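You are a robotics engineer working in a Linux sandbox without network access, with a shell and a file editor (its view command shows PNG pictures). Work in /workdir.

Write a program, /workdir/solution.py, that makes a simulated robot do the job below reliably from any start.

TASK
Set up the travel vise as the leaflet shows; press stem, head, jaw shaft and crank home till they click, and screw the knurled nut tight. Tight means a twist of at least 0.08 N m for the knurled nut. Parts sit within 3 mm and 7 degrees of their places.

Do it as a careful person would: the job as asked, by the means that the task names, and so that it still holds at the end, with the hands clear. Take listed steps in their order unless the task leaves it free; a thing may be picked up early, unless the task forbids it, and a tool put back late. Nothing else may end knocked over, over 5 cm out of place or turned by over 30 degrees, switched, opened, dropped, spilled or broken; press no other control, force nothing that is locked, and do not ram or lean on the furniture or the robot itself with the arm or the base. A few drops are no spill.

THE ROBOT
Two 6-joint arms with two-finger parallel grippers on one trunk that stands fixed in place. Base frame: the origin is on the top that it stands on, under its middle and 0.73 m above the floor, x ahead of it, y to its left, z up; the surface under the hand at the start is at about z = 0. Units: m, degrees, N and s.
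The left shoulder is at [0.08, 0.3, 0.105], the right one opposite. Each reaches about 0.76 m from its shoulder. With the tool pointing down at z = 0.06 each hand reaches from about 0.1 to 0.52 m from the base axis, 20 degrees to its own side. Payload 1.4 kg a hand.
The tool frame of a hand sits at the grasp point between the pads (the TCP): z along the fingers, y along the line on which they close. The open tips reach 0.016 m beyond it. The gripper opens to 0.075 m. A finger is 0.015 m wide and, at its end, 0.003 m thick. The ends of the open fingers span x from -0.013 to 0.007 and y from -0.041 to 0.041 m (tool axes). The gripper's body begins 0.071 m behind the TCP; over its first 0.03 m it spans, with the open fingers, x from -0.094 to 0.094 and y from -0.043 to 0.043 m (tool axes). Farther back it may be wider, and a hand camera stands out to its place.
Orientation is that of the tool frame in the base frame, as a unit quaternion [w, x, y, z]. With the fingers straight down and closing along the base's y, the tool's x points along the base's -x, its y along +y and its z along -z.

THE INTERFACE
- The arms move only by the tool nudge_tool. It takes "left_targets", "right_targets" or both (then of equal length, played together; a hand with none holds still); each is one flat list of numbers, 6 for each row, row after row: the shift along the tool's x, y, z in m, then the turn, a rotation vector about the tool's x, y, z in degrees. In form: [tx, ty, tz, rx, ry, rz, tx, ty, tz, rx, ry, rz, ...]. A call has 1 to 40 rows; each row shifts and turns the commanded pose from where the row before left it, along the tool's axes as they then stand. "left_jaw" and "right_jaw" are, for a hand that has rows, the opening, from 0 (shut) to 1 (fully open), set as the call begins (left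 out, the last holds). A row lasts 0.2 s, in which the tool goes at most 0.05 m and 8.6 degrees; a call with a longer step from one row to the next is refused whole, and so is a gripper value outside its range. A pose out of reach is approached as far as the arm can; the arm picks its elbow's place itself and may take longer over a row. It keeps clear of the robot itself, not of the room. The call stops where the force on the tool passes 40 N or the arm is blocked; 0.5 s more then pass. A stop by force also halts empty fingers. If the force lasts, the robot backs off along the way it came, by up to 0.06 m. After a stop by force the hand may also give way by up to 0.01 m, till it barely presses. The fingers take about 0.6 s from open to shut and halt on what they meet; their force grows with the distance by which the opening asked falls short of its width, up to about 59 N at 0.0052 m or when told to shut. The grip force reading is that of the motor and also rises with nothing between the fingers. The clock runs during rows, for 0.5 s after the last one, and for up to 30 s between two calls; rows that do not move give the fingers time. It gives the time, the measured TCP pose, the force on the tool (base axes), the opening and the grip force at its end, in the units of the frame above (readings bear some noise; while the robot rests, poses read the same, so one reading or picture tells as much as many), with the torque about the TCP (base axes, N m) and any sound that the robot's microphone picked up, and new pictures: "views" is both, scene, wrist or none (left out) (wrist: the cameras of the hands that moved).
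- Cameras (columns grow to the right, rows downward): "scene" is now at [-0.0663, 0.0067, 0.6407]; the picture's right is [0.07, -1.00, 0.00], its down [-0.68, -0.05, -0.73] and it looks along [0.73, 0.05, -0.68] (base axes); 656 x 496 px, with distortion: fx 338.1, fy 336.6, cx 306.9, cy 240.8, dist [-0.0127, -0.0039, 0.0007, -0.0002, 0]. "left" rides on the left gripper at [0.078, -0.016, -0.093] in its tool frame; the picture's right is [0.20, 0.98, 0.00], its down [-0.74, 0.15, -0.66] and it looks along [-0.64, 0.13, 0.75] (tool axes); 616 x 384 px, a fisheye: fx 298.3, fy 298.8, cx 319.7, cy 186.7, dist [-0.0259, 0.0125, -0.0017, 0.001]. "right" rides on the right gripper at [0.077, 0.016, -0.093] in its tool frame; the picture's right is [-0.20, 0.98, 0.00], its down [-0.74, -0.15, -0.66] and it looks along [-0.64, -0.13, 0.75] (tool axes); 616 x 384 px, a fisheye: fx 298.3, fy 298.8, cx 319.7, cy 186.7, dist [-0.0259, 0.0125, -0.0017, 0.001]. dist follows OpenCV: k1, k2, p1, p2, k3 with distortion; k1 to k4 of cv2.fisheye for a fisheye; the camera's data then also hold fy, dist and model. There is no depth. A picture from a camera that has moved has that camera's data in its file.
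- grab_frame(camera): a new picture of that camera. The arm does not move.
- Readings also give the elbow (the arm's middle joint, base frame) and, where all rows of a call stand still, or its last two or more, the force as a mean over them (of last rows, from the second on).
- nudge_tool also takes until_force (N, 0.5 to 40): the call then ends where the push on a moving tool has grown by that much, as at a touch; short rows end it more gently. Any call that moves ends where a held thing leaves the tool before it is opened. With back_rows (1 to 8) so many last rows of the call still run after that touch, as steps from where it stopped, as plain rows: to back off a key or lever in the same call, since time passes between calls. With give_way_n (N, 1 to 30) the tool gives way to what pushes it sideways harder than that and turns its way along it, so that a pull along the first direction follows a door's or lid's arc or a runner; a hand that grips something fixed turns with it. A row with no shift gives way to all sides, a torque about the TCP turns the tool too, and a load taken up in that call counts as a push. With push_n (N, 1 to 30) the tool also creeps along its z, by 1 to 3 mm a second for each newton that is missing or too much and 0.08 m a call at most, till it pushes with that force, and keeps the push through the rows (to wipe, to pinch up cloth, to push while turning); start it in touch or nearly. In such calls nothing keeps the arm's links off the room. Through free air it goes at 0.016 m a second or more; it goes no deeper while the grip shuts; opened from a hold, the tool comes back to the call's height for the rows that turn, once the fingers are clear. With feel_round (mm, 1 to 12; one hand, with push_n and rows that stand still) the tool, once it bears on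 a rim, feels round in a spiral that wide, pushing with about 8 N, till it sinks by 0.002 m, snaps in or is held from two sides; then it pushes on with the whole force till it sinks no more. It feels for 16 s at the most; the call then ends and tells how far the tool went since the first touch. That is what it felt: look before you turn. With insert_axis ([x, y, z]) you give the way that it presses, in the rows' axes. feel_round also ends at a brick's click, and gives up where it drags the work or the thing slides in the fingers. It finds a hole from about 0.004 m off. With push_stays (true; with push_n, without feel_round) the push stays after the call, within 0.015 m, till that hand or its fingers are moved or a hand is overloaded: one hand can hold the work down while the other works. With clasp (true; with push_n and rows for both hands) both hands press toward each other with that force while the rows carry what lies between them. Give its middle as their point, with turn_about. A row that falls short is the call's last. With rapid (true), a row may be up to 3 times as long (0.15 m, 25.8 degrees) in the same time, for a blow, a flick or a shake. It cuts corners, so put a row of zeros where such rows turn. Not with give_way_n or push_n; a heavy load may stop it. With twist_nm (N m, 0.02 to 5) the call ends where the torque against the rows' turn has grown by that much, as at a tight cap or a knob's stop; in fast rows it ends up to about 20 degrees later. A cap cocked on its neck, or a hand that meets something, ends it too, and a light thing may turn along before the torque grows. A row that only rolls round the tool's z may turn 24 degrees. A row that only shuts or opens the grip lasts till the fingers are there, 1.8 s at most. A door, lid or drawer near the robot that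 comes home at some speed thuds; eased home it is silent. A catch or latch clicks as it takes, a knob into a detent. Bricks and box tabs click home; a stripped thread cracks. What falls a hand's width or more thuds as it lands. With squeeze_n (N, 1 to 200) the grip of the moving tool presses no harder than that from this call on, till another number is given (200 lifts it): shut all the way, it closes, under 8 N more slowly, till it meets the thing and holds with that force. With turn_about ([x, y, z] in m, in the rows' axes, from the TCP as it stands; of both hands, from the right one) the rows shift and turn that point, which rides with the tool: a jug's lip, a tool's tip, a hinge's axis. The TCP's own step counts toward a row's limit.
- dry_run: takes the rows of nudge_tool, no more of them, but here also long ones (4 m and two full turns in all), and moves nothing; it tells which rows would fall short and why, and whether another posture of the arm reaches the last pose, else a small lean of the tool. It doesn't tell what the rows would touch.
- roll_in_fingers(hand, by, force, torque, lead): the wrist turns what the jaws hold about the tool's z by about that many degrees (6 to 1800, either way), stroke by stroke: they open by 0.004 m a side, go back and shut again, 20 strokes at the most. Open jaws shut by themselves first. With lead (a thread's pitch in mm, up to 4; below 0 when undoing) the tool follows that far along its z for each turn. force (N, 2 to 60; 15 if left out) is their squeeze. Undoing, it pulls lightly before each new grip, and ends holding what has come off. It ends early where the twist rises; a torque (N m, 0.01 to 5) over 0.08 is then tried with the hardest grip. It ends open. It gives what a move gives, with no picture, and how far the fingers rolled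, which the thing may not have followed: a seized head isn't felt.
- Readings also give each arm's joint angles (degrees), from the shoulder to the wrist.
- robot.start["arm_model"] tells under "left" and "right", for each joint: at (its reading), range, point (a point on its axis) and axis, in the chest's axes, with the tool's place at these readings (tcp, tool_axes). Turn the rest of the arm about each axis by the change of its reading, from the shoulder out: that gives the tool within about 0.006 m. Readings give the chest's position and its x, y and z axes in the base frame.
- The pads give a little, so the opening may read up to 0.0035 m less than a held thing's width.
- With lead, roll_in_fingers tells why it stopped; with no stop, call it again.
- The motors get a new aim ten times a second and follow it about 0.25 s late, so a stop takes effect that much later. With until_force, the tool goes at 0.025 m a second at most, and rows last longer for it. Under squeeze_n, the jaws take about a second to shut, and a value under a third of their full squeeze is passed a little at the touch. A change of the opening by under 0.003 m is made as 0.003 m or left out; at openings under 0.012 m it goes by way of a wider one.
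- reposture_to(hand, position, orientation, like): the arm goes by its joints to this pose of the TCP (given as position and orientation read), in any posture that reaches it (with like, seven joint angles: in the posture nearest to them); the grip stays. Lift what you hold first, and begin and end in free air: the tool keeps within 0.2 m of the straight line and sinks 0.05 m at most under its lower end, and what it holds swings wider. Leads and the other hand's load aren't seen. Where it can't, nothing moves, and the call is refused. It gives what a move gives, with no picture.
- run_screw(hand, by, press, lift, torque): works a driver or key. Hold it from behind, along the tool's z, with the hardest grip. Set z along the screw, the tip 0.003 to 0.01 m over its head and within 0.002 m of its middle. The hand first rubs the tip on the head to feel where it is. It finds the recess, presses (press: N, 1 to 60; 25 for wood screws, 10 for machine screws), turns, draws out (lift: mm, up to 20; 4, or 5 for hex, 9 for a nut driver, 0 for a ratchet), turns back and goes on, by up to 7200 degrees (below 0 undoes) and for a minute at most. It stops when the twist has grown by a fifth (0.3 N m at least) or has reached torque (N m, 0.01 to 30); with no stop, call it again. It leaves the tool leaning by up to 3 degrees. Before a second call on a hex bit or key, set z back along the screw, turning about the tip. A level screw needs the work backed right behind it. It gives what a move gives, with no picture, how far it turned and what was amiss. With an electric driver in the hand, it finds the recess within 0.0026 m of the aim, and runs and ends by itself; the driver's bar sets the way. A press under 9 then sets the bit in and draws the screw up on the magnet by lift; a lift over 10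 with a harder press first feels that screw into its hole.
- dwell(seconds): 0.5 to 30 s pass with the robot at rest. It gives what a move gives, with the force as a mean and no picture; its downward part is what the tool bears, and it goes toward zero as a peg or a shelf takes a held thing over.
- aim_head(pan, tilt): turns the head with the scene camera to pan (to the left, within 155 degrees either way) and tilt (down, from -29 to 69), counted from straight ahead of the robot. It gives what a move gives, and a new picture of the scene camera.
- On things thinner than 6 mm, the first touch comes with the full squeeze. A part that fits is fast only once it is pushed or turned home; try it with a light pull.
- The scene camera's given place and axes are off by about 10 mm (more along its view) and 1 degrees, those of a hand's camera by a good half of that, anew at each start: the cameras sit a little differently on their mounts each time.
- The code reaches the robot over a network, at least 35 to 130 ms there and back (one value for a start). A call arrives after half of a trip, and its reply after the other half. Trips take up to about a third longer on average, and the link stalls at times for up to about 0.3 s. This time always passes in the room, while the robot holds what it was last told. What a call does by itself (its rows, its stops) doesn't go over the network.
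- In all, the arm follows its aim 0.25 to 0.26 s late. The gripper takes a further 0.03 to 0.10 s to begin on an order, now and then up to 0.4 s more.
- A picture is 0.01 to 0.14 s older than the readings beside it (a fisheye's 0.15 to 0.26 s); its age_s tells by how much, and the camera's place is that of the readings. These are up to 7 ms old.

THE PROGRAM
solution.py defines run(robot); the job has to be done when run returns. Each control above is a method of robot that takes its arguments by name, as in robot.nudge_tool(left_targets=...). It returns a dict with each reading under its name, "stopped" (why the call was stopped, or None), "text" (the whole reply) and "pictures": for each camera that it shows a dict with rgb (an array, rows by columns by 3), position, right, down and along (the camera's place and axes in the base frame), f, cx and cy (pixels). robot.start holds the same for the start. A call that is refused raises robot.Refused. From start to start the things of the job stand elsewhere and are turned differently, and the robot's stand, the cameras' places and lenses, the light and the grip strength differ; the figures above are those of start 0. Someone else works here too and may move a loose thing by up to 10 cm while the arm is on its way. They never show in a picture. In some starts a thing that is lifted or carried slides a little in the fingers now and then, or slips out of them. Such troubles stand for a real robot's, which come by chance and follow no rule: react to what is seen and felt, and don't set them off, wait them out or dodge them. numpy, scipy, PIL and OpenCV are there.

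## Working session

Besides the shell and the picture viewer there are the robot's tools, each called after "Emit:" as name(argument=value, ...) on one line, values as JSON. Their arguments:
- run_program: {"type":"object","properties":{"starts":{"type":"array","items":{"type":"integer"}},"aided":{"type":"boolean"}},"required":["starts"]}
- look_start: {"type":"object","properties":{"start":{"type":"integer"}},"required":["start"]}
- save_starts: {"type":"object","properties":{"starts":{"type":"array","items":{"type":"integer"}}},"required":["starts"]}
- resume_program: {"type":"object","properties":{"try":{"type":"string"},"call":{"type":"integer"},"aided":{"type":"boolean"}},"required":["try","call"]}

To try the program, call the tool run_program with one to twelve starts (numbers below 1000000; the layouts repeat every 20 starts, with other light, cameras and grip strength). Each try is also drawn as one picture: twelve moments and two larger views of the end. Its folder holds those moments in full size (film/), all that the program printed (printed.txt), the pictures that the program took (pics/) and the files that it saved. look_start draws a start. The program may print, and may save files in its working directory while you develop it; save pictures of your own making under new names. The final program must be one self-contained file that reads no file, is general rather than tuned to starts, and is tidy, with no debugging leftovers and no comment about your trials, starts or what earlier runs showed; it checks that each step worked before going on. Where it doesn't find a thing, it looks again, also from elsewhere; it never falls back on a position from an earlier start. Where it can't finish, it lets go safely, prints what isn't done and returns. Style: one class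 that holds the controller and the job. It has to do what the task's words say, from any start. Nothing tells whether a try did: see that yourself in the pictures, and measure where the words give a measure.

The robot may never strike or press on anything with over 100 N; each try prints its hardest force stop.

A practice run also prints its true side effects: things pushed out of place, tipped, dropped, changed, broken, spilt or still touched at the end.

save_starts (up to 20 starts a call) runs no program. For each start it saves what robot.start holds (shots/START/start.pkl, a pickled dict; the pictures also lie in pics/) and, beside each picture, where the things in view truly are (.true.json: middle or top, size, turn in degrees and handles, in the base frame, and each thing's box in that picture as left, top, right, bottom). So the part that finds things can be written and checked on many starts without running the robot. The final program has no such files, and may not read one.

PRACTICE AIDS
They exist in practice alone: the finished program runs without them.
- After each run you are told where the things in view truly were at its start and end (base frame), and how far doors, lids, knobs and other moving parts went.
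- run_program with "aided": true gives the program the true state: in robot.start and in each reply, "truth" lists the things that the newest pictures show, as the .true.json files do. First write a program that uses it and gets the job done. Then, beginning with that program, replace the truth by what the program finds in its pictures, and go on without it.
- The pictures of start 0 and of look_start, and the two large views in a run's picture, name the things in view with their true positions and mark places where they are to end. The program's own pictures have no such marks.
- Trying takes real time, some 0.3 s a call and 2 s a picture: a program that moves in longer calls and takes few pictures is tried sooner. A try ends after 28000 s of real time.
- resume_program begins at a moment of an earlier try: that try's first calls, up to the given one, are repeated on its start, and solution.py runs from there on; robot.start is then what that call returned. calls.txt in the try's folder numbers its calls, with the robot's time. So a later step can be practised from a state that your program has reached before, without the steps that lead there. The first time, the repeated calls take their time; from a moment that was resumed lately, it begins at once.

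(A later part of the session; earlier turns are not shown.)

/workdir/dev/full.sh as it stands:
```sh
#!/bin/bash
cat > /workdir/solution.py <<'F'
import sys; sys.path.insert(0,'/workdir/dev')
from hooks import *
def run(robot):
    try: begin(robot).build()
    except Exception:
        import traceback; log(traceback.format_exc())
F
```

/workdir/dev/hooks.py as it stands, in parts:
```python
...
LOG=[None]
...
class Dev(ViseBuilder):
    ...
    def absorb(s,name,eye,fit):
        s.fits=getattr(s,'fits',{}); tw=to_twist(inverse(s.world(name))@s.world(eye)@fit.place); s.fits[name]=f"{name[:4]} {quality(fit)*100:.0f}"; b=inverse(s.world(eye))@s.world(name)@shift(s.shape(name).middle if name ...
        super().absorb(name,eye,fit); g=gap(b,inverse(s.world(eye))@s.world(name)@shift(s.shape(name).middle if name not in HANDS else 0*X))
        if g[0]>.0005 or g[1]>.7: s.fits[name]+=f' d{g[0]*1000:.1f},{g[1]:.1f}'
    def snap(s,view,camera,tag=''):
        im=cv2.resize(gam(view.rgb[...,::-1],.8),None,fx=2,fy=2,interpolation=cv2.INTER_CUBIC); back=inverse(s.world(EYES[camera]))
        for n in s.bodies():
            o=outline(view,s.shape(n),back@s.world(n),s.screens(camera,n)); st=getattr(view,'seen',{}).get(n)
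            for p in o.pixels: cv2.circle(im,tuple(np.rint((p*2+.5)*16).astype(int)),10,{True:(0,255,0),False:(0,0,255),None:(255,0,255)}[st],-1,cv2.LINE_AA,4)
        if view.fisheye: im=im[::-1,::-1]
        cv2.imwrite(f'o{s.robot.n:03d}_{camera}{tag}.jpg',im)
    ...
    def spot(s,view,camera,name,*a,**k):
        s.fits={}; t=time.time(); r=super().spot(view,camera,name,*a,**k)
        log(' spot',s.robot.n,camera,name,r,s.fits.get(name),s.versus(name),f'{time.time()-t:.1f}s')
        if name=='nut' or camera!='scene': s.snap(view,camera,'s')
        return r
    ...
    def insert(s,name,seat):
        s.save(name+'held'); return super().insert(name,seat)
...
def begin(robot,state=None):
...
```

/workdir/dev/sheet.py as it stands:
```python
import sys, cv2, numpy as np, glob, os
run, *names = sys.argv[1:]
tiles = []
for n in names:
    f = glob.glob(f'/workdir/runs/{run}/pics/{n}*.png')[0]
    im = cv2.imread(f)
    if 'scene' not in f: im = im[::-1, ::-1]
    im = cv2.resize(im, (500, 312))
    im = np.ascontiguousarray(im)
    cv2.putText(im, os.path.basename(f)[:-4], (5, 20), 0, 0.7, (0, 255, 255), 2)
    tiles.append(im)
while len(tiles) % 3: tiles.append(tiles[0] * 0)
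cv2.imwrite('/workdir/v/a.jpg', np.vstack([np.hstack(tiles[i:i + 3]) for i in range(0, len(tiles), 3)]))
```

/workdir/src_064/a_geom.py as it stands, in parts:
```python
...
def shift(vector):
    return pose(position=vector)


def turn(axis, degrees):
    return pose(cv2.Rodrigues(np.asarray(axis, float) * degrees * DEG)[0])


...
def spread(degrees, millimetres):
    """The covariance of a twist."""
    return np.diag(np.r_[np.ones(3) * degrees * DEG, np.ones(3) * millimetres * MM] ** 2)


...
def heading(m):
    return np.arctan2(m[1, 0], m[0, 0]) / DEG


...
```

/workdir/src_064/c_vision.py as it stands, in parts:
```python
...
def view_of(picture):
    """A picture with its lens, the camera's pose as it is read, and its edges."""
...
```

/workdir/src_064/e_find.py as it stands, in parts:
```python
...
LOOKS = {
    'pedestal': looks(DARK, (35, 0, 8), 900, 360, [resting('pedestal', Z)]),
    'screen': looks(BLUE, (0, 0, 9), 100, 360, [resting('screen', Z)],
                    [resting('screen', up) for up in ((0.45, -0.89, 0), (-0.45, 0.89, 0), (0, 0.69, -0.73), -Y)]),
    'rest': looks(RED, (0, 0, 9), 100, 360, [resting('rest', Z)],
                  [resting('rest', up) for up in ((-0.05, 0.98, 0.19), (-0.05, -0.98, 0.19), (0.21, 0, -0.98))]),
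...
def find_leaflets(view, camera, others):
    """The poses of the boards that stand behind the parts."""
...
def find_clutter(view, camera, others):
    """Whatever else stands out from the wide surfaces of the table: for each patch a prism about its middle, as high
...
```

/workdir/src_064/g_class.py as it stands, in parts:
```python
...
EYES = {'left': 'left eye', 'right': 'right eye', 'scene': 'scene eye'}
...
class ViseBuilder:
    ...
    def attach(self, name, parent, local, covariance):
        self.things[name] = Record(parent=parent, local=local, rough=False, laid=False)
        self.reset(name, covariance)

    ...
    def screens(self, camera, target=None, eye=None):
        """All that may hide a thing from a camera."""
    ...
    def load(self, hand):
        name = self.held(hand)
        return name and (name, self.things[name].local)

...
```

View /workdir/v/a.jpg

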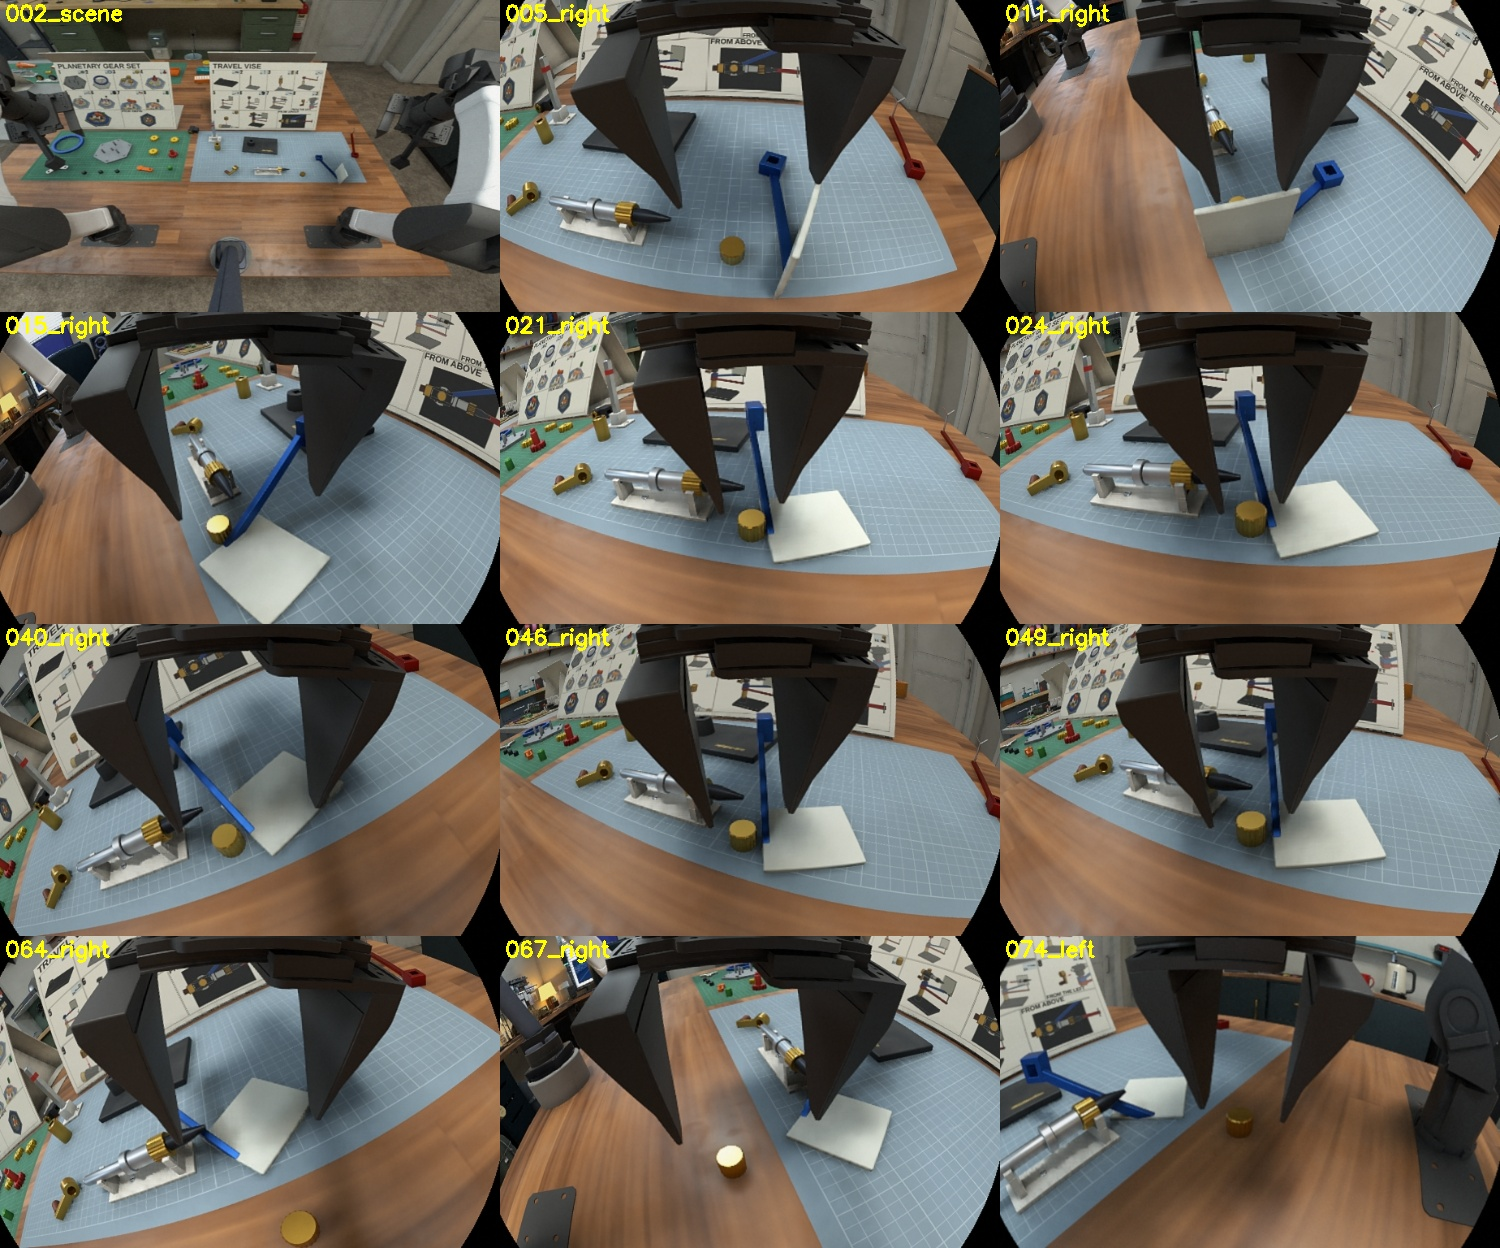

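```bash
cd /workdir && cat dev/hooks.py | cut -c1-260; cat dev/t50.py | cut -c1-220
```

```text
"""dev wrappers: logging, overlays, checkpoints"""
exec(open("/workdir/dev/env.py").read())
import os
def fmt(t): return np.round(np.asarray(t)*np.r_[[57.3]*3,[1000]*3],1).tolist()
LOG=[None]
def log(*a):
    if LOG[0] is None: LOG[0]=open('log.txt','a')
    print(*a,file=LOG[0],flush=True)
class Spy:
    def __init__(s,r,n=0): s.r=r; s.n=n; s.start=r.start; s.Refused=r.Refused; s.truth=r.start.get('truth'); s.t=0
    def __getattr__(s,k):
        f=getattr(s.r,k)
        def g(**kw):
            rep=f(**kw)
            if k!='dry_run' or True: s.n+=1
            if rep.get('truth') and rep.get('pictures'): s.truth=rep['truth']
            s.t=rep.get('t',s.t); s.last=rep
            extra=[l for l in rep['text'].split('\n') if any(w in l.lower() for w in('sound','click','thud','reach','stopp','slip','roll','crack','heard','left the'))]
            if extra or rep.get('stopped'): log('   #',s.n,k,rep.get('stopped'),' | '.join(extra)[:400])
            return rep
        return g
class Dev(ViseBuilder):
    npic=0
    def picture(s,c):
        v=super().picture(c); v.n=s.robot.n; s.dump(f'p{v.n:03d}',(c,s.robot.last['pictures'][c])); return v
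    def absorb(s,name,eye,fit):
        s.fits=getattr(s,'fits',{}); tw=to_twist(inverse(s.world(name))@s.world(eye)@fit.place); s.fits[name]=f"{name[:4]} {quality(fit)*100:.0f}"; b=inverse(s.world(eye))@s.world(name)@shift(s.shape(name).middle if name not in HANDS else 0*X)
        super().absorb(name,eye,fit); g=gap(b,inverse(s.world(eye))@s.world(name)@shift(s.shape(name).middle if name not in HANDS else 0*X))
        if g[0]>.0005 or g[1]>.7: s.fits[name]+=f' d{g[0]*1000:.1f},{g[1]:.1f}'
    def snap(s,view,camera,tag=''):
        im=cv2.resize(gam(view.rgb[...,::-1],.8),None,fx=2,fy=2,interpolation=cv2.INTER_CUBIC); back=inverse(s.world(EYES[camera]))
        for n in s.bodies():
            o=outline(view,s.shape(n),back@s.world(n),s.screens(camera,n)); st=getattr(view,'seen',{}).get(n)
            for p in o.pixels: cv2.circle(im,tuple(np.rint((p*2+.5)*16).astype(int)),10,{True:(0,255,0),False:(0,0,255),None:(255,0,255)}[st],-1,cv2.LINE_AA,4)
        if view.fisheye: im=im[::-1,::-1]
        cv2.imwrite(f'o{s.robot.n:03d}_{camera}{tag}.jpg',im)
    def look(s,camera,*a,**k):
        s.fits={}; t=time.time(); v=super().look(camera,*a,**k)
        log(' look',s.robot.n,camera[0],'; '.join(s.fits.values()),'MISS' if False in v.seen.values() else '',[n for n,x in v.seen.items() if x is False] or ''); s.snap(v,camera); return v
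    def spot(s,view,camera,name,*a,**k):
        s.fits={}; t=time.time(); r=super().spot(view,camera,name,*a,**k)
        log(' spot',s.robot.n,camera,name,r,s.fits.get(name),s.versus(name),f'{time.time()-t:.1f}s')
        if name=='nut' or camera!='scene': s.snap(view,camera,'s')
        return r
    def perches(s,name,*a):
        t=time.time(); r=super().perches(name,*a); log(' perches',s.robot.n,name,[np.round(carry(w,MODELS[name].middle)*1000).tolist() for w in r],f'{time.time()-t:.0f}s'); return r
    def find_perched(s,name,*a):
        r=super().find_perched(name,*a); log('PERCH',s.robot.n,name,r,s.versus(name),np.round(s.world(name)[2,:3],2) if name in s.things else ''); return r
    def orient_nut(s):
        b=s.world('nut')[:3,2]; super().orient_nut(); log('ORIENT',s.robot.n,np.round(b,1),np.round(s.world('nut')[:3,2],1),s.versus('nut'))
    def versus(s,name):
        if name not in s.things: return ''
        W=s.world(name); c=carry(W,MODELS[name].middle)*1000; out=f'at {np.round(c,1).tolist()} yaw {heading(W):.1f}'
        for t in s.robot.truth or []:
            if t['name']==TRUE.get(name): out+=f" err {np.round(c-np.array(t['centre'])*1000,1).tolist()} tyaw {t['yaw']} tilt {t['tilt']}"
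        return out
    def route(s,hand,goal,*o):
        t=time.time(); p=super().route(hand,goal,*o)
        if p is None and o[-1] or time.time()-t>2: log(' route',hand,p and len(p),f'{time.time()-t:.1f}s')
        return p
    def report(s,name,seat,depth,tag=''):
        d=s.depth(name,seat); f=FITS[name]; a=s.offset(name,seat); a=a[np.abs(f.way)<.5]; r=to_twist(inverse(s.world(f.parent)@seat)@s.world(name))[:3]/DEG
        log(f'  {s.robot.n} {tag} at {d*1000:.1f} side {np.round(a*1000,1).tolist()} rot {np.round(r,1).tolist()}')
    trace=None
    def push(s,hand,tool,force,*a):
        super().push(hand,tool,force,*a)
        if s.trace: s.trace.append(f'{s.depth(*s.trace[0])*1000:.1f}'+(f'/{np.linalg.norm(force):.0f}N' if np.linalg.norm(force)>.4 else ''))
    def traced(s,f,name,seat,*a):
        s.trace=[(name,seat)]
        try: return f(name,seat,*a)
        finally:
            t=s.trace[1:]; s.trace=None; s.report(name,seat,0,f.__name__+' '+' '.join(t if len(t)<14 or f.__name__=='press' else t[:3]+['..']+t[-9:]))
    def feed(s,*a): return s.traced(super().feed,*a)
    def seek(s,*a): return s.traced(super().seek,*a)
    def press(s,*a): return s.traced(super().press,*a)
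    def plan(s,name,*a):
        t=time.time(); m=super().plan(name,*a)
        if m is None: log('PLAN',name,'NONE'); return m
        T=s.world(name)@GRIPS[name].poses[m.grip]
        log('PLAN',name,m.hand,'grip',m.grip,'seat',m.seat,f'open {m.opening*1000:.0f} q',np.round(angles_for(s.arms[m.hand].base,T)/DEG).tolist(),'->',np.round(angles_for(s.arms[m.hand].base,m.place@GRIPS[name].poses[m.grip])/DEG).tolist(),np.round(m.place[:3
    def set_jaw(s,hand,o,**k):
        n=s.held(hand); super().set_jaw(hand,o,**k)
        if o==0 and not getattr(s,'quiet',0): log(' jaw',s.robot.n,hand,f'{o*1000:.0f} -> {s.arms[hand].opening*1000:.1f}',s.now[hand+'_grasp_force'])
    def settle(s,hand,tool,*a,**k):
        n=s.robot.n; super().settle(hand,tool,*a,**k); m=to_twist(inverse(tool)@s.world(hand))
        if np.linalg.norm(m[3:])>0.002: log(' settle',n,s.robot.n,fmt(m))
    def dump(s,tag,extra=None):
        d={k:v for k,v in s.__dict__.items() if k!='robot'}; d['now']={k:v for k,v in s.now.items() if k!='pictures'}; d['extra']=extra
        for a in s.arms.values(): a.lens=Record(**{k:getattr(a.lens,k) for k in('focal','centre','dist','fisheye','size')}) if s.robot.n>2 else a.lens
        pickle.dump((s.robot.n,d),open(f'state_{tag}.pkl','wb'))
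    def save(s,tag):
        s.dump(tag); log('== checkpoint',tag,'call',s.robot.n,'t',s.robot.t,'offs',[np.round(a.offset/DEG,1).tolist() for a in s.arms.values()])
    def swing(s,seat,angle,depth,force=0):
        T=super().swing(seat,angle,depth,force); a=s.arms[s.things['nut'].parent]; tw=to_twist(inverse(tool_at(a.base,a.q))@tool_at(a.base,a.aim))[:3]
        s.__dict__.setdefault('sw',[]).append((angle,T,-(tool_at(a.base,a.q)[:3,:3]@tw)[2]/DEG,s.depth('nut',seat)*1000)); return T
    def start_thread(s,seat):
        s.sw=[]; r=super().start_thread(seat); log('  thread',r,' '.join(f'{a}:{d:.1f}' for a,T,L,d in s.sw)); return r
    def screw(s,seat):
        s.sw=[]; s.quiet=True
        try: return super().screw(seat)
        finally:
            s.quiet=False; w=np.array(s.sw+[(0,0,0,0)]); pickle.dump(w,open('screw.pkl','wb')); w=w[:-1]; f=w[w[:,0]>w[:,0].min()] if len(w) else w
            if len(f): log(f'  screw {len(f)} steps range {w[:,0].min()}..{w[:,0].max()} T {np.median(f[:,1]):.3f}+-{f[:-7,1].std():.3f} first {np.round(f[:8,1]*100)} last {np.round(f[-9:,1]*100)} L {np.median(f[:,2]):.2f}+-{f[:-7,2].std():.2f} {np.round(f[-9:
    def leave(s,name,depth):
        r=super().leave(name,depth); s.report(name,FITS[name].seats[0],0,f'left {r}'); return r
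    def insert(s,name,seat):
        s.save(name+'held'); return super().insert(name,seat)
    drops={}
    def follow(s,hand,path,opening):
        n=s.held(hand)
        if s.drops.get(n):
            f=s.drops[n].pop(0); k=min(int(f*(len(path)-1)),len(path)-2); t=f*(len(path)-1)-k
            super().follow(hand,path[:k+1]+[path[k]+t*(path[k+1]-path[k])],opening); log('TROUBLE forced drop',n,np.round(s.world(n)[:3,3]*1000))
            s.drive({hand:[s.arms[hand].aim,s.arms[hand].aim]},**{hand+'_jaw':1.0}); s.set_jaw(hand,0); raise RuntimeError('dropped')
        if n:
            z=max(tool_at(s.arms[hand].base,np.linspace(a,b,10))[:,2,3].max() for a,b in zip(path,path[1:]))
            if z>.2: log(' high',n,f'{z*1000:.0f}',len(path))
        super().follow(hand,path,opening)
    def attempt(s,action,*a,**k):
        def act(*a):
            try: return action(*a)
            except Exception as e:
                import traceback; log('TROUBLE',s.robot.n,e if isinstance(e,RuntimeError) else 'BUG '+repr(e)+str(traceback.extract_tb(e.__traceback__)[-1].line),' < '.join(f.name for f in traceback.extract_tb(e.__traceback__)[:0:-1])); s.save(f't{s.robot.n}')
        r=super().attempt(act,*a,**k); n=a[0] if a else action.__name__
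        log('STEP',n,r,s.versus(n if a else 'pedestal'))
        if r: 
            s.done.append(n) if a else s.done.append('pedestal') if n=='set_pedestal' else 0
            s.save(n); s.done.pop() if a or n=='set_pedestal' else 0
        return r
    def recover(s):
        try: super().recover()
        except Exception as e:
            import traceback; log('TROUBLE in recover',s.robot.n,e if isinstance(e,RuntimeError) else 'BUG '+repr(e)+str(traceback.extract_tb(e.__traceback__)[-1].line),' < '.join(f.name for f in traceback.extract_tb(e.__traceback__)[:0:-1])); raise
    def go_on(s):
        for name in ('pedestal',*FITS):
            if name in s.done: continue
            if not (s.attempt(s.mount,name) if name in FITS else s.attempt(s.set_pedestal)): break
            s.done.append(name)
        s.attempt(s.clear_hands,tries=3)
def begin(robot,state=None):
    if state is None: return Dev(Spy(robot))
    n,d=pickle.load(open(state,'rb')); j=Dev.__new__(Dev); j.__dict__.update(d); j.robot=Spy(robot,n)
    for k,v in dict(last_places={},staged={n:[] for n in LOOKS},helper=None,steady_aim=None,move=None,clicked=set(),penalties={n:np.zeros((2,len(g.poses))) for n,g in GRIPS.items()}).items(): j.__dict__.setdefault(k,v)
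    if any(p.shape[1]!=len(GRIPS[n].poses) for n,p in j.penalties.items()): j.penalties={n:np.zeros((2,len(g.poses))) for n,g in GRIPS.items()}; j.move=None
    for t in j.things.values(): t.__dict__.setdefault('laid',True)
    if 'clutter' in j.__dict__:
        j.patches=[Record(solids=[solid((c[0][0].corners-c[0][0].middle*[1,1,0])/MM,DARK)],ray=carry(inverse(j.world(EYES['scene'])),c[0][0].middle*[1,1,0])) for c in j.__dict__.pop('clutter')]
    for h,a in j.arms.items():
        a.__dict__.setdefault('trail',[]); a.bounds=a.limits+INSET
        if not hasattr(a,'lens'): a.lens=view_of(pickle.load(open('/workdir/shots/0/start.pkl','rb'))['pictures'][h])
    return j

def replay(run,n):
    """offline: state and view at picture n"""
    f=glob.glob(f'/workdir/runs/{run}*/state_p{n:03d}.pkl')[0]; os.chdir('/workdir/v'); LOG[0]=sys.stdout
    j=begin(Record(start={},Refused=Exception),f); return j,j.extra[0],view_of(j.extra[1])
"""clutter check: top views of runs"""
import sys; sys.path.insert(0,'/workdir/dev')
from hooks import *
def load_run(d):
    j=begin(Record(start={},Refused=Exception),d+'/state_overview.pkl')
    p=json.load(open(d+'/pics/002_scene.json')); p['rgb']=cv2.imread(d+'/pics/002_scene.png')[...,::-1]
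    return j,view_of(p)
def foreign(s):
    out={}
    for f in glob.glob(f'/workdir/shots/{s%20}/pics/*.true.json'):
        T=json.load(open(f)); T=T if isinstance(T,list) else T.get('things',T)
        for t in T:
            if t['name'] not in TRUE.values() and 'leaflet' not in t['name']: out[t['name'],tuple(np.round(t['centre'],2))]=t
    return list(out.values())
if __name__=='__main__':
    ims=[]
    for r in sys.argv[1:]:
        d=glob.glob(f'/workdir/runs/{r}')[0]; s=int(d.split('start')[1]); j,view=load_run(d); cam=j.world(EYES['scene'])
        t=time.time(); C=find_clutter(view,cam,j.screens('scene')); dt=time.time()-t
        step=.0016; grid=np.stack(np.meshgrid(np.arange(.68,.05,-step),np.arange(.52,-.62,-step),[0],indexing='ij'),-1)[:,:,0]
        im=np.ascontiguousarray(sample(view.rgb,project(view,carry(inverse(cam),grid)))[...,::-1].astype(np.uint8))
        px=lambda p:np.c_[(.52-p[:,1])/step,(.68-p[:,0])/step].astype(np.int32)
        for S,_,_ in C: cv2.polylines(im,[cv2.convexHull(px(S[0].corners))],True,(255,0,255),1)
        cv2.putText(im,r,(5,385),0,.5,(255,255,255),1)
        print(r,len(C),f'{dt:.1f}s'); ims.append(im)
    cv2.imwrite('/workdir/v/a.jpg',tile(ims,2))
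```

```bash
cd /workdir && python dev/sheet.py 065_start215 114 116 126 137 145 158 187 188 204 225 235 237 282 288 302 312 323 349
```

```text
(no output)
```

View /workdir/v/a.jpg

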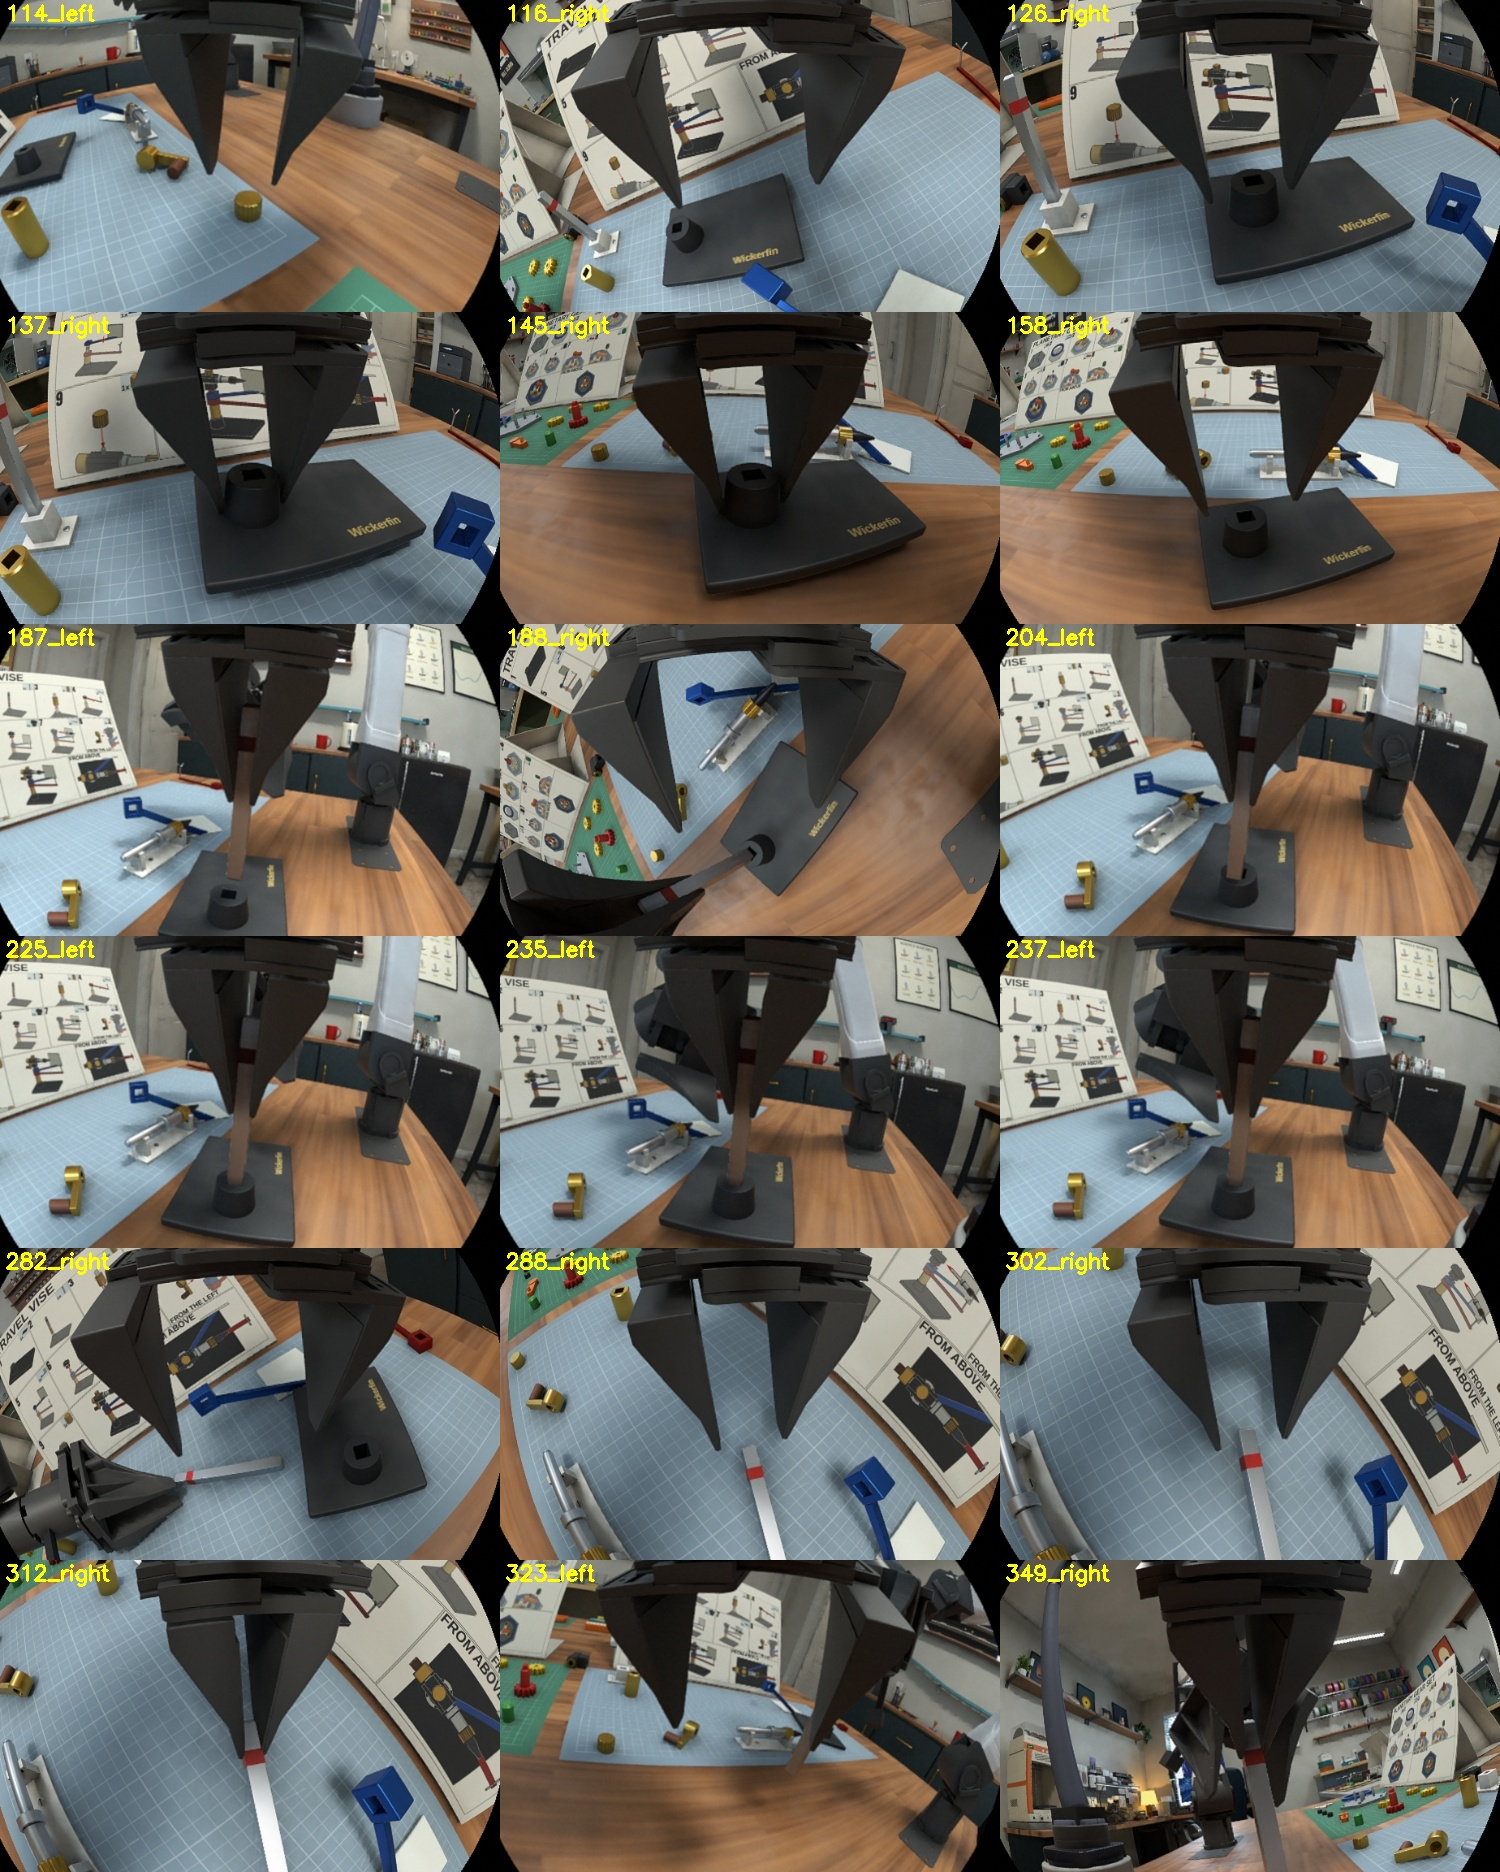

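```bash
cd /workdir && bash dev/full.sh && cat solution.py
```

```text
import sys; sys.path.insert(0,'/workdir/dev')
from hooks import *
def run(robot):
    try: begin(robot).build()
    except Exception:
        import traceback; log(traceback.format_exc())
```

Emit:
run_program(starts=[215,213,219,204], aided=true)

```text
start 215: the program ran to its end; ended at 1401 s after 1035 calls; force stops 0; side effects: none; picture: runs/066_start215/film.png
truly, at the start (base frame, m): vise pedestal middle [0.446, -0.103, 0.016], turned -96.0 degrees; brass sleeve middle [0.427, 0.056, 0.018], turned 149.0 degrees; bobbin rest middle [0.454, -0.46, 0.023], turned -14.0 degrees; sight screen middle [0.319, -0.324, 0.033], turned 177.0 degrees; square stem middle [0.485, 0.07, 0.06], turned -90.0 degrees; vise head middle [0.537, 0.161, 0.011], turned 172.0 degrees; jaw shaft middle [0.305, -0.13, 0.024], turned 90.0 degrees; rotary crank middle [0.312, 0.003, 0.008], turned 137.0 degrees; knurled nut middle [0.293, -0.235, 0.007], turned 69.0 degrees; planet gear middle [0.405, 0.29, 0.006], turned -44.0 degrees; sun gear middle [0.39, 0.215, 0.021], turned -80.0 degrees; crank arm middle [0.314, 0.297, 0.009], turned -102.0 degrees; planet gear middle [0.485, 0.305, 0.006], turned -90.0 degrees; planet gear middle [0.475, 0.225, 0.006], turned -67.0 degrees; crank knob middle [0.318, 0.212, 0.01], turned -90.0 degrees; pin cap middle [0.303, 0.39, 0.006], turned -90.0 degrees
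truly, at the end (base frame, m): vise pedestal middle [0.201, -0.099, 0.016], turned -76.0 degrees; brass sleeve middle [0.193, -0.066, 0.05], turned -167.0 degrees; bobbin rest middle [0.209, -0.127, 0.089], turned -76.0 degrees; sight screen middle [0.225, -0.115, 0.113], turned -76.0 degrees; square stem middle [0.193, -0.066, 0.066], turned -166.0 degrees; vise head middle [0.193, -0.065, 0.129], turned -78.0 degrees; jaw shaft middle [0.199, -0.097, 0.134], turned 11.0 degrees; rotary crank middle [0.186, -0.033, 0.12], turned -26.0 degrees; knurled nut middle [0.192, -0.065, 0.151], turned -163.0 degrees; pin cap middle [0.303, 0.39, 0.006], turned -90.0 degrees; pin cap middle [0.299, 0.445, 0.006], turned -90.0 degrees; crank arm middle [0.314, 0.297, 0.009], turned -102.0 degrees; gear base middle [0.41, 0.44, 0.018], turned -90.0 degrees; planet gear middle [0.405, 0.29, 0.006], turned -44.0 degrees; crank knob middle [0.318, 0.212, 0.01], turned -90.0 degrees; sun gear middle [0.39, 0.215, 0.021], turned -80.0 degrees
the pedestal is in place
the stem is in place
the sleeve is in place
the rest is in place
the screen is in place
the head is in place
the shaft is in place
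the crank is in place
the nut is in place
the vise is set up

start 213: the program ran to its end; ended at 1314 s after 1025 calls; force stops 0; side effects: none; picture: runs/066_start213/film.png
truly, at the start (base frame, m): vise pedestal middle [0.128, -0.008, 0.016], turned 77.0 degrees; brass sleeve middle [0.303, -0.043, 0.018], turned -54.0 degrees; bobbin rest middle [0.378, -0.267, 0.023], turned -89.0 degrees; sight screen middle [0.403, -0.03, 0.033], turned -140.0 degrees; square stem middle [0.435, 0.22, 0.06], turned -90.0 degrees; vise head middle [0.331, 0.101, 0.011], turned -163.0 degrees; jaw shaft middle [0.255, 0.02, 0.024], turned 90.0 degrees; rotary crank middle [0.223, 0.193, 0.008], turned 39.0 degrees; knurled nut middle [0.16, 0.099, 0.007], turned -81.0 degrees; sun gear middle [0.34, 0.365, 0.021], turned -80.0 degrees; planet gear middle [0.425, 0.375, 0.006], turned -67.0 degrees; crank knob middle [0.268, 0.362, 0.01], turned -90.0 degrees; planet gear middle [0.355, 0.44, 0.006], turned -44.0 degrees; planet gear middle [0.435, 0.455, 0.006], turned -90.0 degrees; crank arm middle [0.264, 0.447, 0.009], turned -102.0 degrees; pin cap middle [0.253, 0.54, 0.006], turned -90.0 degrees
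truly, at the end (base frame, m): vise pedestal middle [0.193, -0.092, 0.016], turned -74.0 degrees; brass sleeve middle [0.184, -0.058, 0.05], turned -76.0 degrees; bobbin rest middle [0.201, -0.12, 0.089], turned -75.0 degrees; sight screen middle [0.217, -0.107, 0.113], turned -75.0 degrees; vise head middle [0.184, -0.058, 0.129], turned -76.0 degrees; jaw shaft middle [0.191, -0.089, 0.135], turned -8.0 degrees; rotary crank middle [0.177, -0.026, 0.12], turned -3.0 degrees; knurled nut middle [0.184, -0.058, 0.151], turned -159.0 degrees; crank knob middle [0.268, 0.362, 0.01], turned -90.0 degrees; crank arm middle [0.264, 0.447, 0.009], turned -102.0 degrees; sun gear middle [0.34, 0.365, 0.021], turned -80.0 degrees; planet gear middle [0.355, 0.44, 0.006], turned -44.0 degrees; pin cap middle [0.253, 0.54, 0.006], turned -90.0 degrees; planet gear middle [0.425, 0.375, 0.006], turned -67.0 degrees; pin cap middle [0.249, 0.595, 0.006], turned -90.0 degrees; planet gear middle [0.435, 0.455, 0.006], turned -90.0 degrees
the pedestal is in place
the stem is in place
the sleeve is in place
the rest is in place
the screen is in place
the head is in place
the shaft is in place
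the crank is in place
the nut is in place
the vise is set up

start 219: the program ran to its end; ended at 1765 s after 1318 calls; force stops 1, the hardest at 46 N; side effects: none; picture: runs/066_start219/film.png
truly, at the start (base frame, m): vise pedestal middle [0.333, 0.21, 0.016], turned -17.0 degrees; brass sleeve middle [0.474, 0.162, 0.018], turned 68.0 degrees; bobbin rest middle [0.235, -0.132, 0.023], turned 14.0 degrees; sight screen middle [0.428, -0.136, 0.033], turned 3.0 degrees; square stem middle [0.485, 0.22, 0.06], turned -90.0 degrees; vise head middle [0.568, 0.297, 0.011], turned -27.0 degrees; jaw shaft middle [0.305, 0.02, 0.024], turned 90.0 degrees; rotary crank middle [0.484, 0.319, 0.008], turned 168.0 degrees; knurled nut middle [0.353, -0.003, 0.007], turned 36.0 degrees; sun gear middle [0.39, 0.365, 0.021], turned -80.0 degrees; crank knob middle [0.318, 0.362, 0.01], turned -90.0 degrees; planet gear middle [0.475, 0.375, 0.006], turned -67.0 degrees; planet gear middle [0.405, 0.44, 0.006], turned -44.0 degrees; crank arm middle [0.314, 0.447, 0.009], turned -102.0 degrees; planet gear middle [0.485, 0.455, 0.006], turned -90.0 degrees; pin cap middle [0.303, 0.54, 0.006], turned -90.0 degrees
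truly, at the end (base frame, m): vise pedestal middle [0.195, -0.097, 0.016], turned -74.0 degrees; brass sleeve middle [0.185, -0.064, 0.05], turned 106.0 degrees; bobbin rest middle [0.204, -0.125, 0.089], turned -74.0 degrees; sight screen middle [0.22, -0.112, 0.113], turned -74.0 degrees; square stem middle [0.185, -0.064, 0.066], turned -163.0 degrees; vise head middle [0.185, -0.064, 0.129], turned -75.0 degrees; jaw shaft middle [0.194, -0.095, 0.134], turned 14.0 degrees; rotary crank middle [0.176, -0.032, 0.12], turned -139.0 degrees; knurled nut middle [0.185, -0.064, 0.151], turned 144.0 degrees; crank knob middle [0.318, 0.362, 0.01], turned -90.0 degrees; crank arm middle [0.314, 0.447, 0.009], turned -102.0 degrees; sun gear middle [0.39, 0.365, 0.021], turned -80.0 degrees; pin cap middle [0.303, 0.54, 0.006], turned -90.0 degrees; planet gear middle [0.405, 0.44, 0.006], turned -44.0 degrees; pin cap middle [0.299, 0.595, 0.006], turned -90.0 degrees; planet gear middle [0.475, 0.375, 0.006], turned -67.0 degrees
the pedestal is in place
trouble: stopped in row 7 (left hand): the force on the tool passed its limit at 46 N (the readings are from after the stop); the commanded pose is now the measured one
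the stem is in place
the sleeve is in place
the rest is in place
the screen is in place
the head is in place
the shaft is in place
the crank is in place
trouble: stopped in row 5 (right hand): the held thing left the tool; the commanded pose is now the measured one
the nut is in place
the vise is set up

start 204: the program ran to its end; ended at 1573 s after 1170 calls; force stops 0; side effects: none; picture: runs/066_start204/film.png
truly, at the start (base frame, m): vise pedestal middle [0.193, 0.167, 0.016], turned 31.0 degrees; brass sleeve middle [0.453, 0.081, 0.018], turned 71.0 degrees; bobbin rest middle [0.186, -0.026, 0.023], turned 47.0 degrees; sight screen middle [0.436, -0.209, 0.033], turned -83.0 degrees; square stem middle [0.485, 0.22, 0.06], turned -90.0 degrees; vise head middle [0.463, 0.003, 0.011], turned -110.0 degrees; jaw shaft middle [0.305, 0.02, 0.024], turned 90.0 degrees; rotary crank middle [0.261, 0.328, 0.008], turned -99.0 degrees; knurled nut middle [0.365, -0.056, 0.007], turned 91.0 degrees; sun gear middle [0.39, 0.365, 0.021], turned -80.0 degrees; crank knob middle [0.318, 0.362, 0.01], turned -90.0 degrees; planet gear middle [0.475, 0.375, 0.006], turned -67.0 degrees; planet gear middle [0.405, 0.44, 0.006], turned -44.0 degrees; crank arm middle [0.314, 0.447, 0.009], turned -102.0 degrees; planet gear middle [0.485, 0.455, 0.006], turned -90.0 degrees; pin cap middle [0.303, 0.54, 0.006], turned -90.0 degrees
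truly, at the end (base frame, m): vise pedestal middle [0.185, -0.099, 0.016], turned -75.0 degrees; brass sleeve middle [0.177, -0.065, 0.05], turned 15.0 degrees; bobbin rest middle [0.193, -0.127, 0.089], turned -75.0 degrees; sight screen middle [0.21, -0.115, 0.113], turned -75.0 degrees; square stem middle [0.177, -0.065, 0.066], turned -165.0 degrees; vise head middle [0.177, -0.065, 0.129], turned -77.0 degrees; jaw shaft middle [0.184, -0.096, 0.134], turned -162.0 degrees; rotary crank middle [0.17, -0.033, 0.12], turned 12.0 degrees; knurled nut middle [0.176, -0.065, 0.151], turned 40.0 degrees; crank knob middle [0.318, 0.362, 0.01], turned -90.0 degrees; crank arm middle [0.314, 0.447, 0.009], turned -102.0 degrees; sun gear middle [0.39, 0.365, 0.021], turned -80.0 degrees; pin cap middle [0.303, 0.54, 0.006], turned -90.0 degrees; planet gear middle [0.405, 0.44, 0.006], turned -44.0 degrees; pin cap middle [0.299, 0.595, 0.006], turned -90.0 degrees; planet gear middle [0.475, 0.375, 0.006], turned -67.0 degrees
the pedestal is in place
the stem is in place
the sleeve is in place
the rest is in place
the screen is in place
trouble: stopped in row 18 (right hand): the held thing left the tool; the commanded pose is now the measured one
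trouble: stopped in row 38 (left hand): the held thing left the tool; the commanded pose is now the measured one
the head is in place
the shaft is in place
the crank is in place
the nut is in place
the vise is set up
```

```bash
cd /workdir && cat > dev/t60.py <<'EOF'
"""overview offline on the scene picture of a try: t60.py DEVRUN PICRUN"""
import sys; sys.path.insert(0,'/workdir/dev')
from hooks import *
def redo(dev, run):
    j=begin(Record(start={},Refused=Exception),f'/workdir/runs/{dev}/state_overview.pkl')
    p=json.load(open(f'/workdir/runs/{run}/pics/002_scene.json')); p['rgb']=cv2.imread(f'/workdir/runs/{run}/pics/002_scene.png')[...,::-1]
    view=view_of(p); os.chdir('/workdir/v'); LOG[0]=sys.stdout
    for n in list(j.things):
        if n not in ('left eye','right eye'): del j.things[n]
    j.patches=[]
    j.attach(EYES['scene'], None, view.read, spread(0.5, [5, 5, 10]))
    for k, fit in enumerate(find_leaflets(view, view.read, j.screens('scene'))):
        world = view.read @ fit.place
        level = shift(world[:3, 3] * [1, 1, 0]) @ turn(Z, heading(world))
        j.attach(f'leaflet {k}', None, level, spread([0.2, 0.5, 3], [30, 30, 1]))
        j.absorb(f'leaflet {k}', EYES['scene'], fit)
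    for name in LOOKS: j.spot(view,'scene',name)
    j.patches = find_clutter(view, j.world(EYES['scene']), j.screens('scene'))
    j.snap(view,'scene','x')
    return j,view
if __name__=='__main__':
    j,view=redo(*sys.argv[1:3])
    im=cv2.imread(f'o{j.robot.n:03d}_scenex.jpg'); cv2.imwrite('a.jpg',cv2.resize(im[380:620,480:1000],None,fx=2.5,fy=2.5))
EOF
python dev/t60.py 066_start215 065_start215; head -40 runs/066_start215/log.txt | cut -c1-220
```

```text
 spot 2 scene pedestal True pede 85 d1.0,0.3 at [448.6, -100.0, 16.0] yaw -96.5 0.5s
 spot 2 scene screen True scre 78 d1.2,0.0 at [322.7, -318.4, 32.6] yaw 175.2 0.3s
 spot 2 scene rest True rest 61 d1.4,0.1 at [456.7, -452.7, 22.0] yaw -14.1 0.4s
 spot 2 scene shaft True shaf 56 at [308.7, -124.5, 24.0] yaw -92.0 2.3s
 spot 2 scene stem True stem 62 d1.6,0.2 at [487.5, 72.0, 60.0] yaw -88.4 0.5s
 spot 2 scene head True head 67 at [539.0, 160.1, 11.0] yaw -6.8 3.3s
 spot 2 scene crank True cran 66 at [314.6, 5.1, 8.3] yaw -131.9 3.1s
 spot 2 scene sleeve True slee 70 at [429.7, 57.3, 18.0] yaw 69.8 0.3s
 spot 2 scene nut True nut 80 at [295.3, -228.6, 6.8] yaw 0.1 0.2s
 spot 2 scene pedestal True pede 84 d1.2,0.1 at [448.5, -100.1, 16.0] yaw -96.5 err [2.5, 2.9, -0.0] tyaw -96.0 tilt 0 1.3s
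 spot 2 scene screen True scre 77 d1.0,0.0 at [322.6, -318.8, 32.6] yaw 175.2 err [3.6, 5.2, -0.4] tyaw 177.0 tilt 0 0.6s
 spot 2 scene rest True rest 63 d1.3,0.1 at [457.0, -453.2, 22.0] yaw -14.1 err [3.0, 6.8, -1.0] tyaw -14.0 tilt 0 1.0s
 spot 2 scene shaft True shaf 53 at [309.4, -125.4, 24.0] yaw -92.4 err [4.4, 4.6, -0.0] tyaw 90.0 tilt 90 5.9s
 spot 2 scene stem True stem 63 d1.4,0.8 at [488.0, 71.9, 60.0] yaw -89.4 err [3.0, 1.9, 0.0] tyaw -90.0 tilt 0 1.3s
 spot 2 scene head True head 66 at [539.0, 160.0, 11.0] yaw -6.7 err [2.0, -1.0, -0.0] tyaw 172.0 tilt 90 8.6s
 spot 2 scene crank True cran 67 d0.2,0.7 at [314.6, 5.1, 8.2] yaw -132.7 err [2.6, 2.1, 0.2] tyaw 137.0 tilt 90 8.4s
 spot 2 scene sleeve True slee 68 d0.3,1.3 at [429.9, 57.5, 18.0] yaw 68.5 err [2.9, 1.5, -0.0] tyaw 149.0 tilt 0 1.0s
 spot 2 scene nut True nut 80 at [295.2, -228.9, 6.8] yaw 5.0 err [2.2, 6.1, -0.2] tyaw 69.0 tilt 0 0.5s
STEP overview True at [448.0, -100.3, 16.0] yaw -96.5 err [2.0, 2.7, -0.0] tyaw -96.0 tilt 0
== checkpoint overview call 2 t 4.8 offs [[0.0, 0.0, 0.0, 0.0, 0.0, 0.0], [0.0, 0.0, 0.0, 0.0, 0.0, 0.0]]
 look 4 r   
 spot 4 right nut True nut 89 d2.9,0.7 at [294.9, -229.3, 6.8] yaw 5.7 err [1.9, 5.7, -0.2] tyaw 69.0 tilt 0 0.1s
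PLAN nut right grip 18 seat None open 42 q [6.0, -1.0, 131.0, 51.0, 90.0, 91.0] -> [1.0, 23.0, 101.0, 56.0, 90.0, 91.0] [420.0, -250.0, 0.0] [ 0. -0.  1.] 2.9s
 look 7 r nut 92 d3.8,3.1  
 look 9 r nut 88 d0.7,0.9  
 jaw 13 right 0 -> 16.7 54.9
 look 15 r nut 82 d1.3,0.6  
 look 19 r nut 81  
 look 32 r nut 87 d1.3,0.2  
 look 34 r   
 spot 34 right pedestal True pede 79 d11.4,3.1 at [442.6, -98.3, 16.1] yaw -94.7 err [-3.4, 4.7, 0.1] tyaw -96.0 tilt 0 0.5s
PLAN pedestal right grip 24 seat 0 open 42 q [33.0, 35.0, 81.0, 48.0, 102.0, 36.0] -> [66.0, -2.0, 129.0, 41.0, 106.0, 50.0] [185.0, -60.0, 0.0] [ 0. -0.  1.] 0.0s
 look 37 r pede 78 d3.5,0.7; nut 90 d5.2,1.2  
 look 40 r pede 74 d1.1,0.1; nut 89 d0.9,0.2  
 jaw 48 right 0 -> 30.6 55.5
 look 50 r pede 68 d3.4,3.5; nut 89 d2.0,0.2  
 look 54 r pede 78  
 look 65 r pede 79 d2.2,0.1  
STEP set_pedestal True at [193.2, -93.1, 16.1] yaw -75.9 err [-7.8, 5.9, 0.1] tyaw -76.0 tilt 0
== checkpoint set_pedestal call 65 t 93.1 offs [[0.0, 0.0, 0.0, 0.0, 0.0, 0.0], [0.3, 0.6, -0.3, 2.0, 1.4, 1.4]]
 look 67 l   
 spot 67 left stem True stem 73 d2.8,1.0 at [491.9, 66.2, 60.0] yaw 91.6 err [6.9, -3.8, -0.0] tyaw -90.0 tilt 0 0.3s
PLAN stem left grip 15 seat 3 open 34 q [-32.0, 33.0, 73.0, 47.0, 74.0, -30.0] -> [-70.0, 6.0, 110.0, 35.0, 93.0, 5.0] [185.0, -59.0, 10.0] [0. 0. 1.] 0.0s
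 look 71 l stem 69 d5.1,0.8  
 look 74 l stem 75 d0.8,0.6  
 jaw 82 left 0 -> 8.8 54.5
 look 84 l stem 82 d0.9,1.3  
== checkpoint stemheld call 84 t 114.6 offs [[-0.3, 0.4, -0.2, -1.3, -1.1, -0.4], [0.3, 0.6, -0.3, 2.0, 1.4, 1.4]]
 look 90 l stem 67; pede 79 d20.8,2.6  
```

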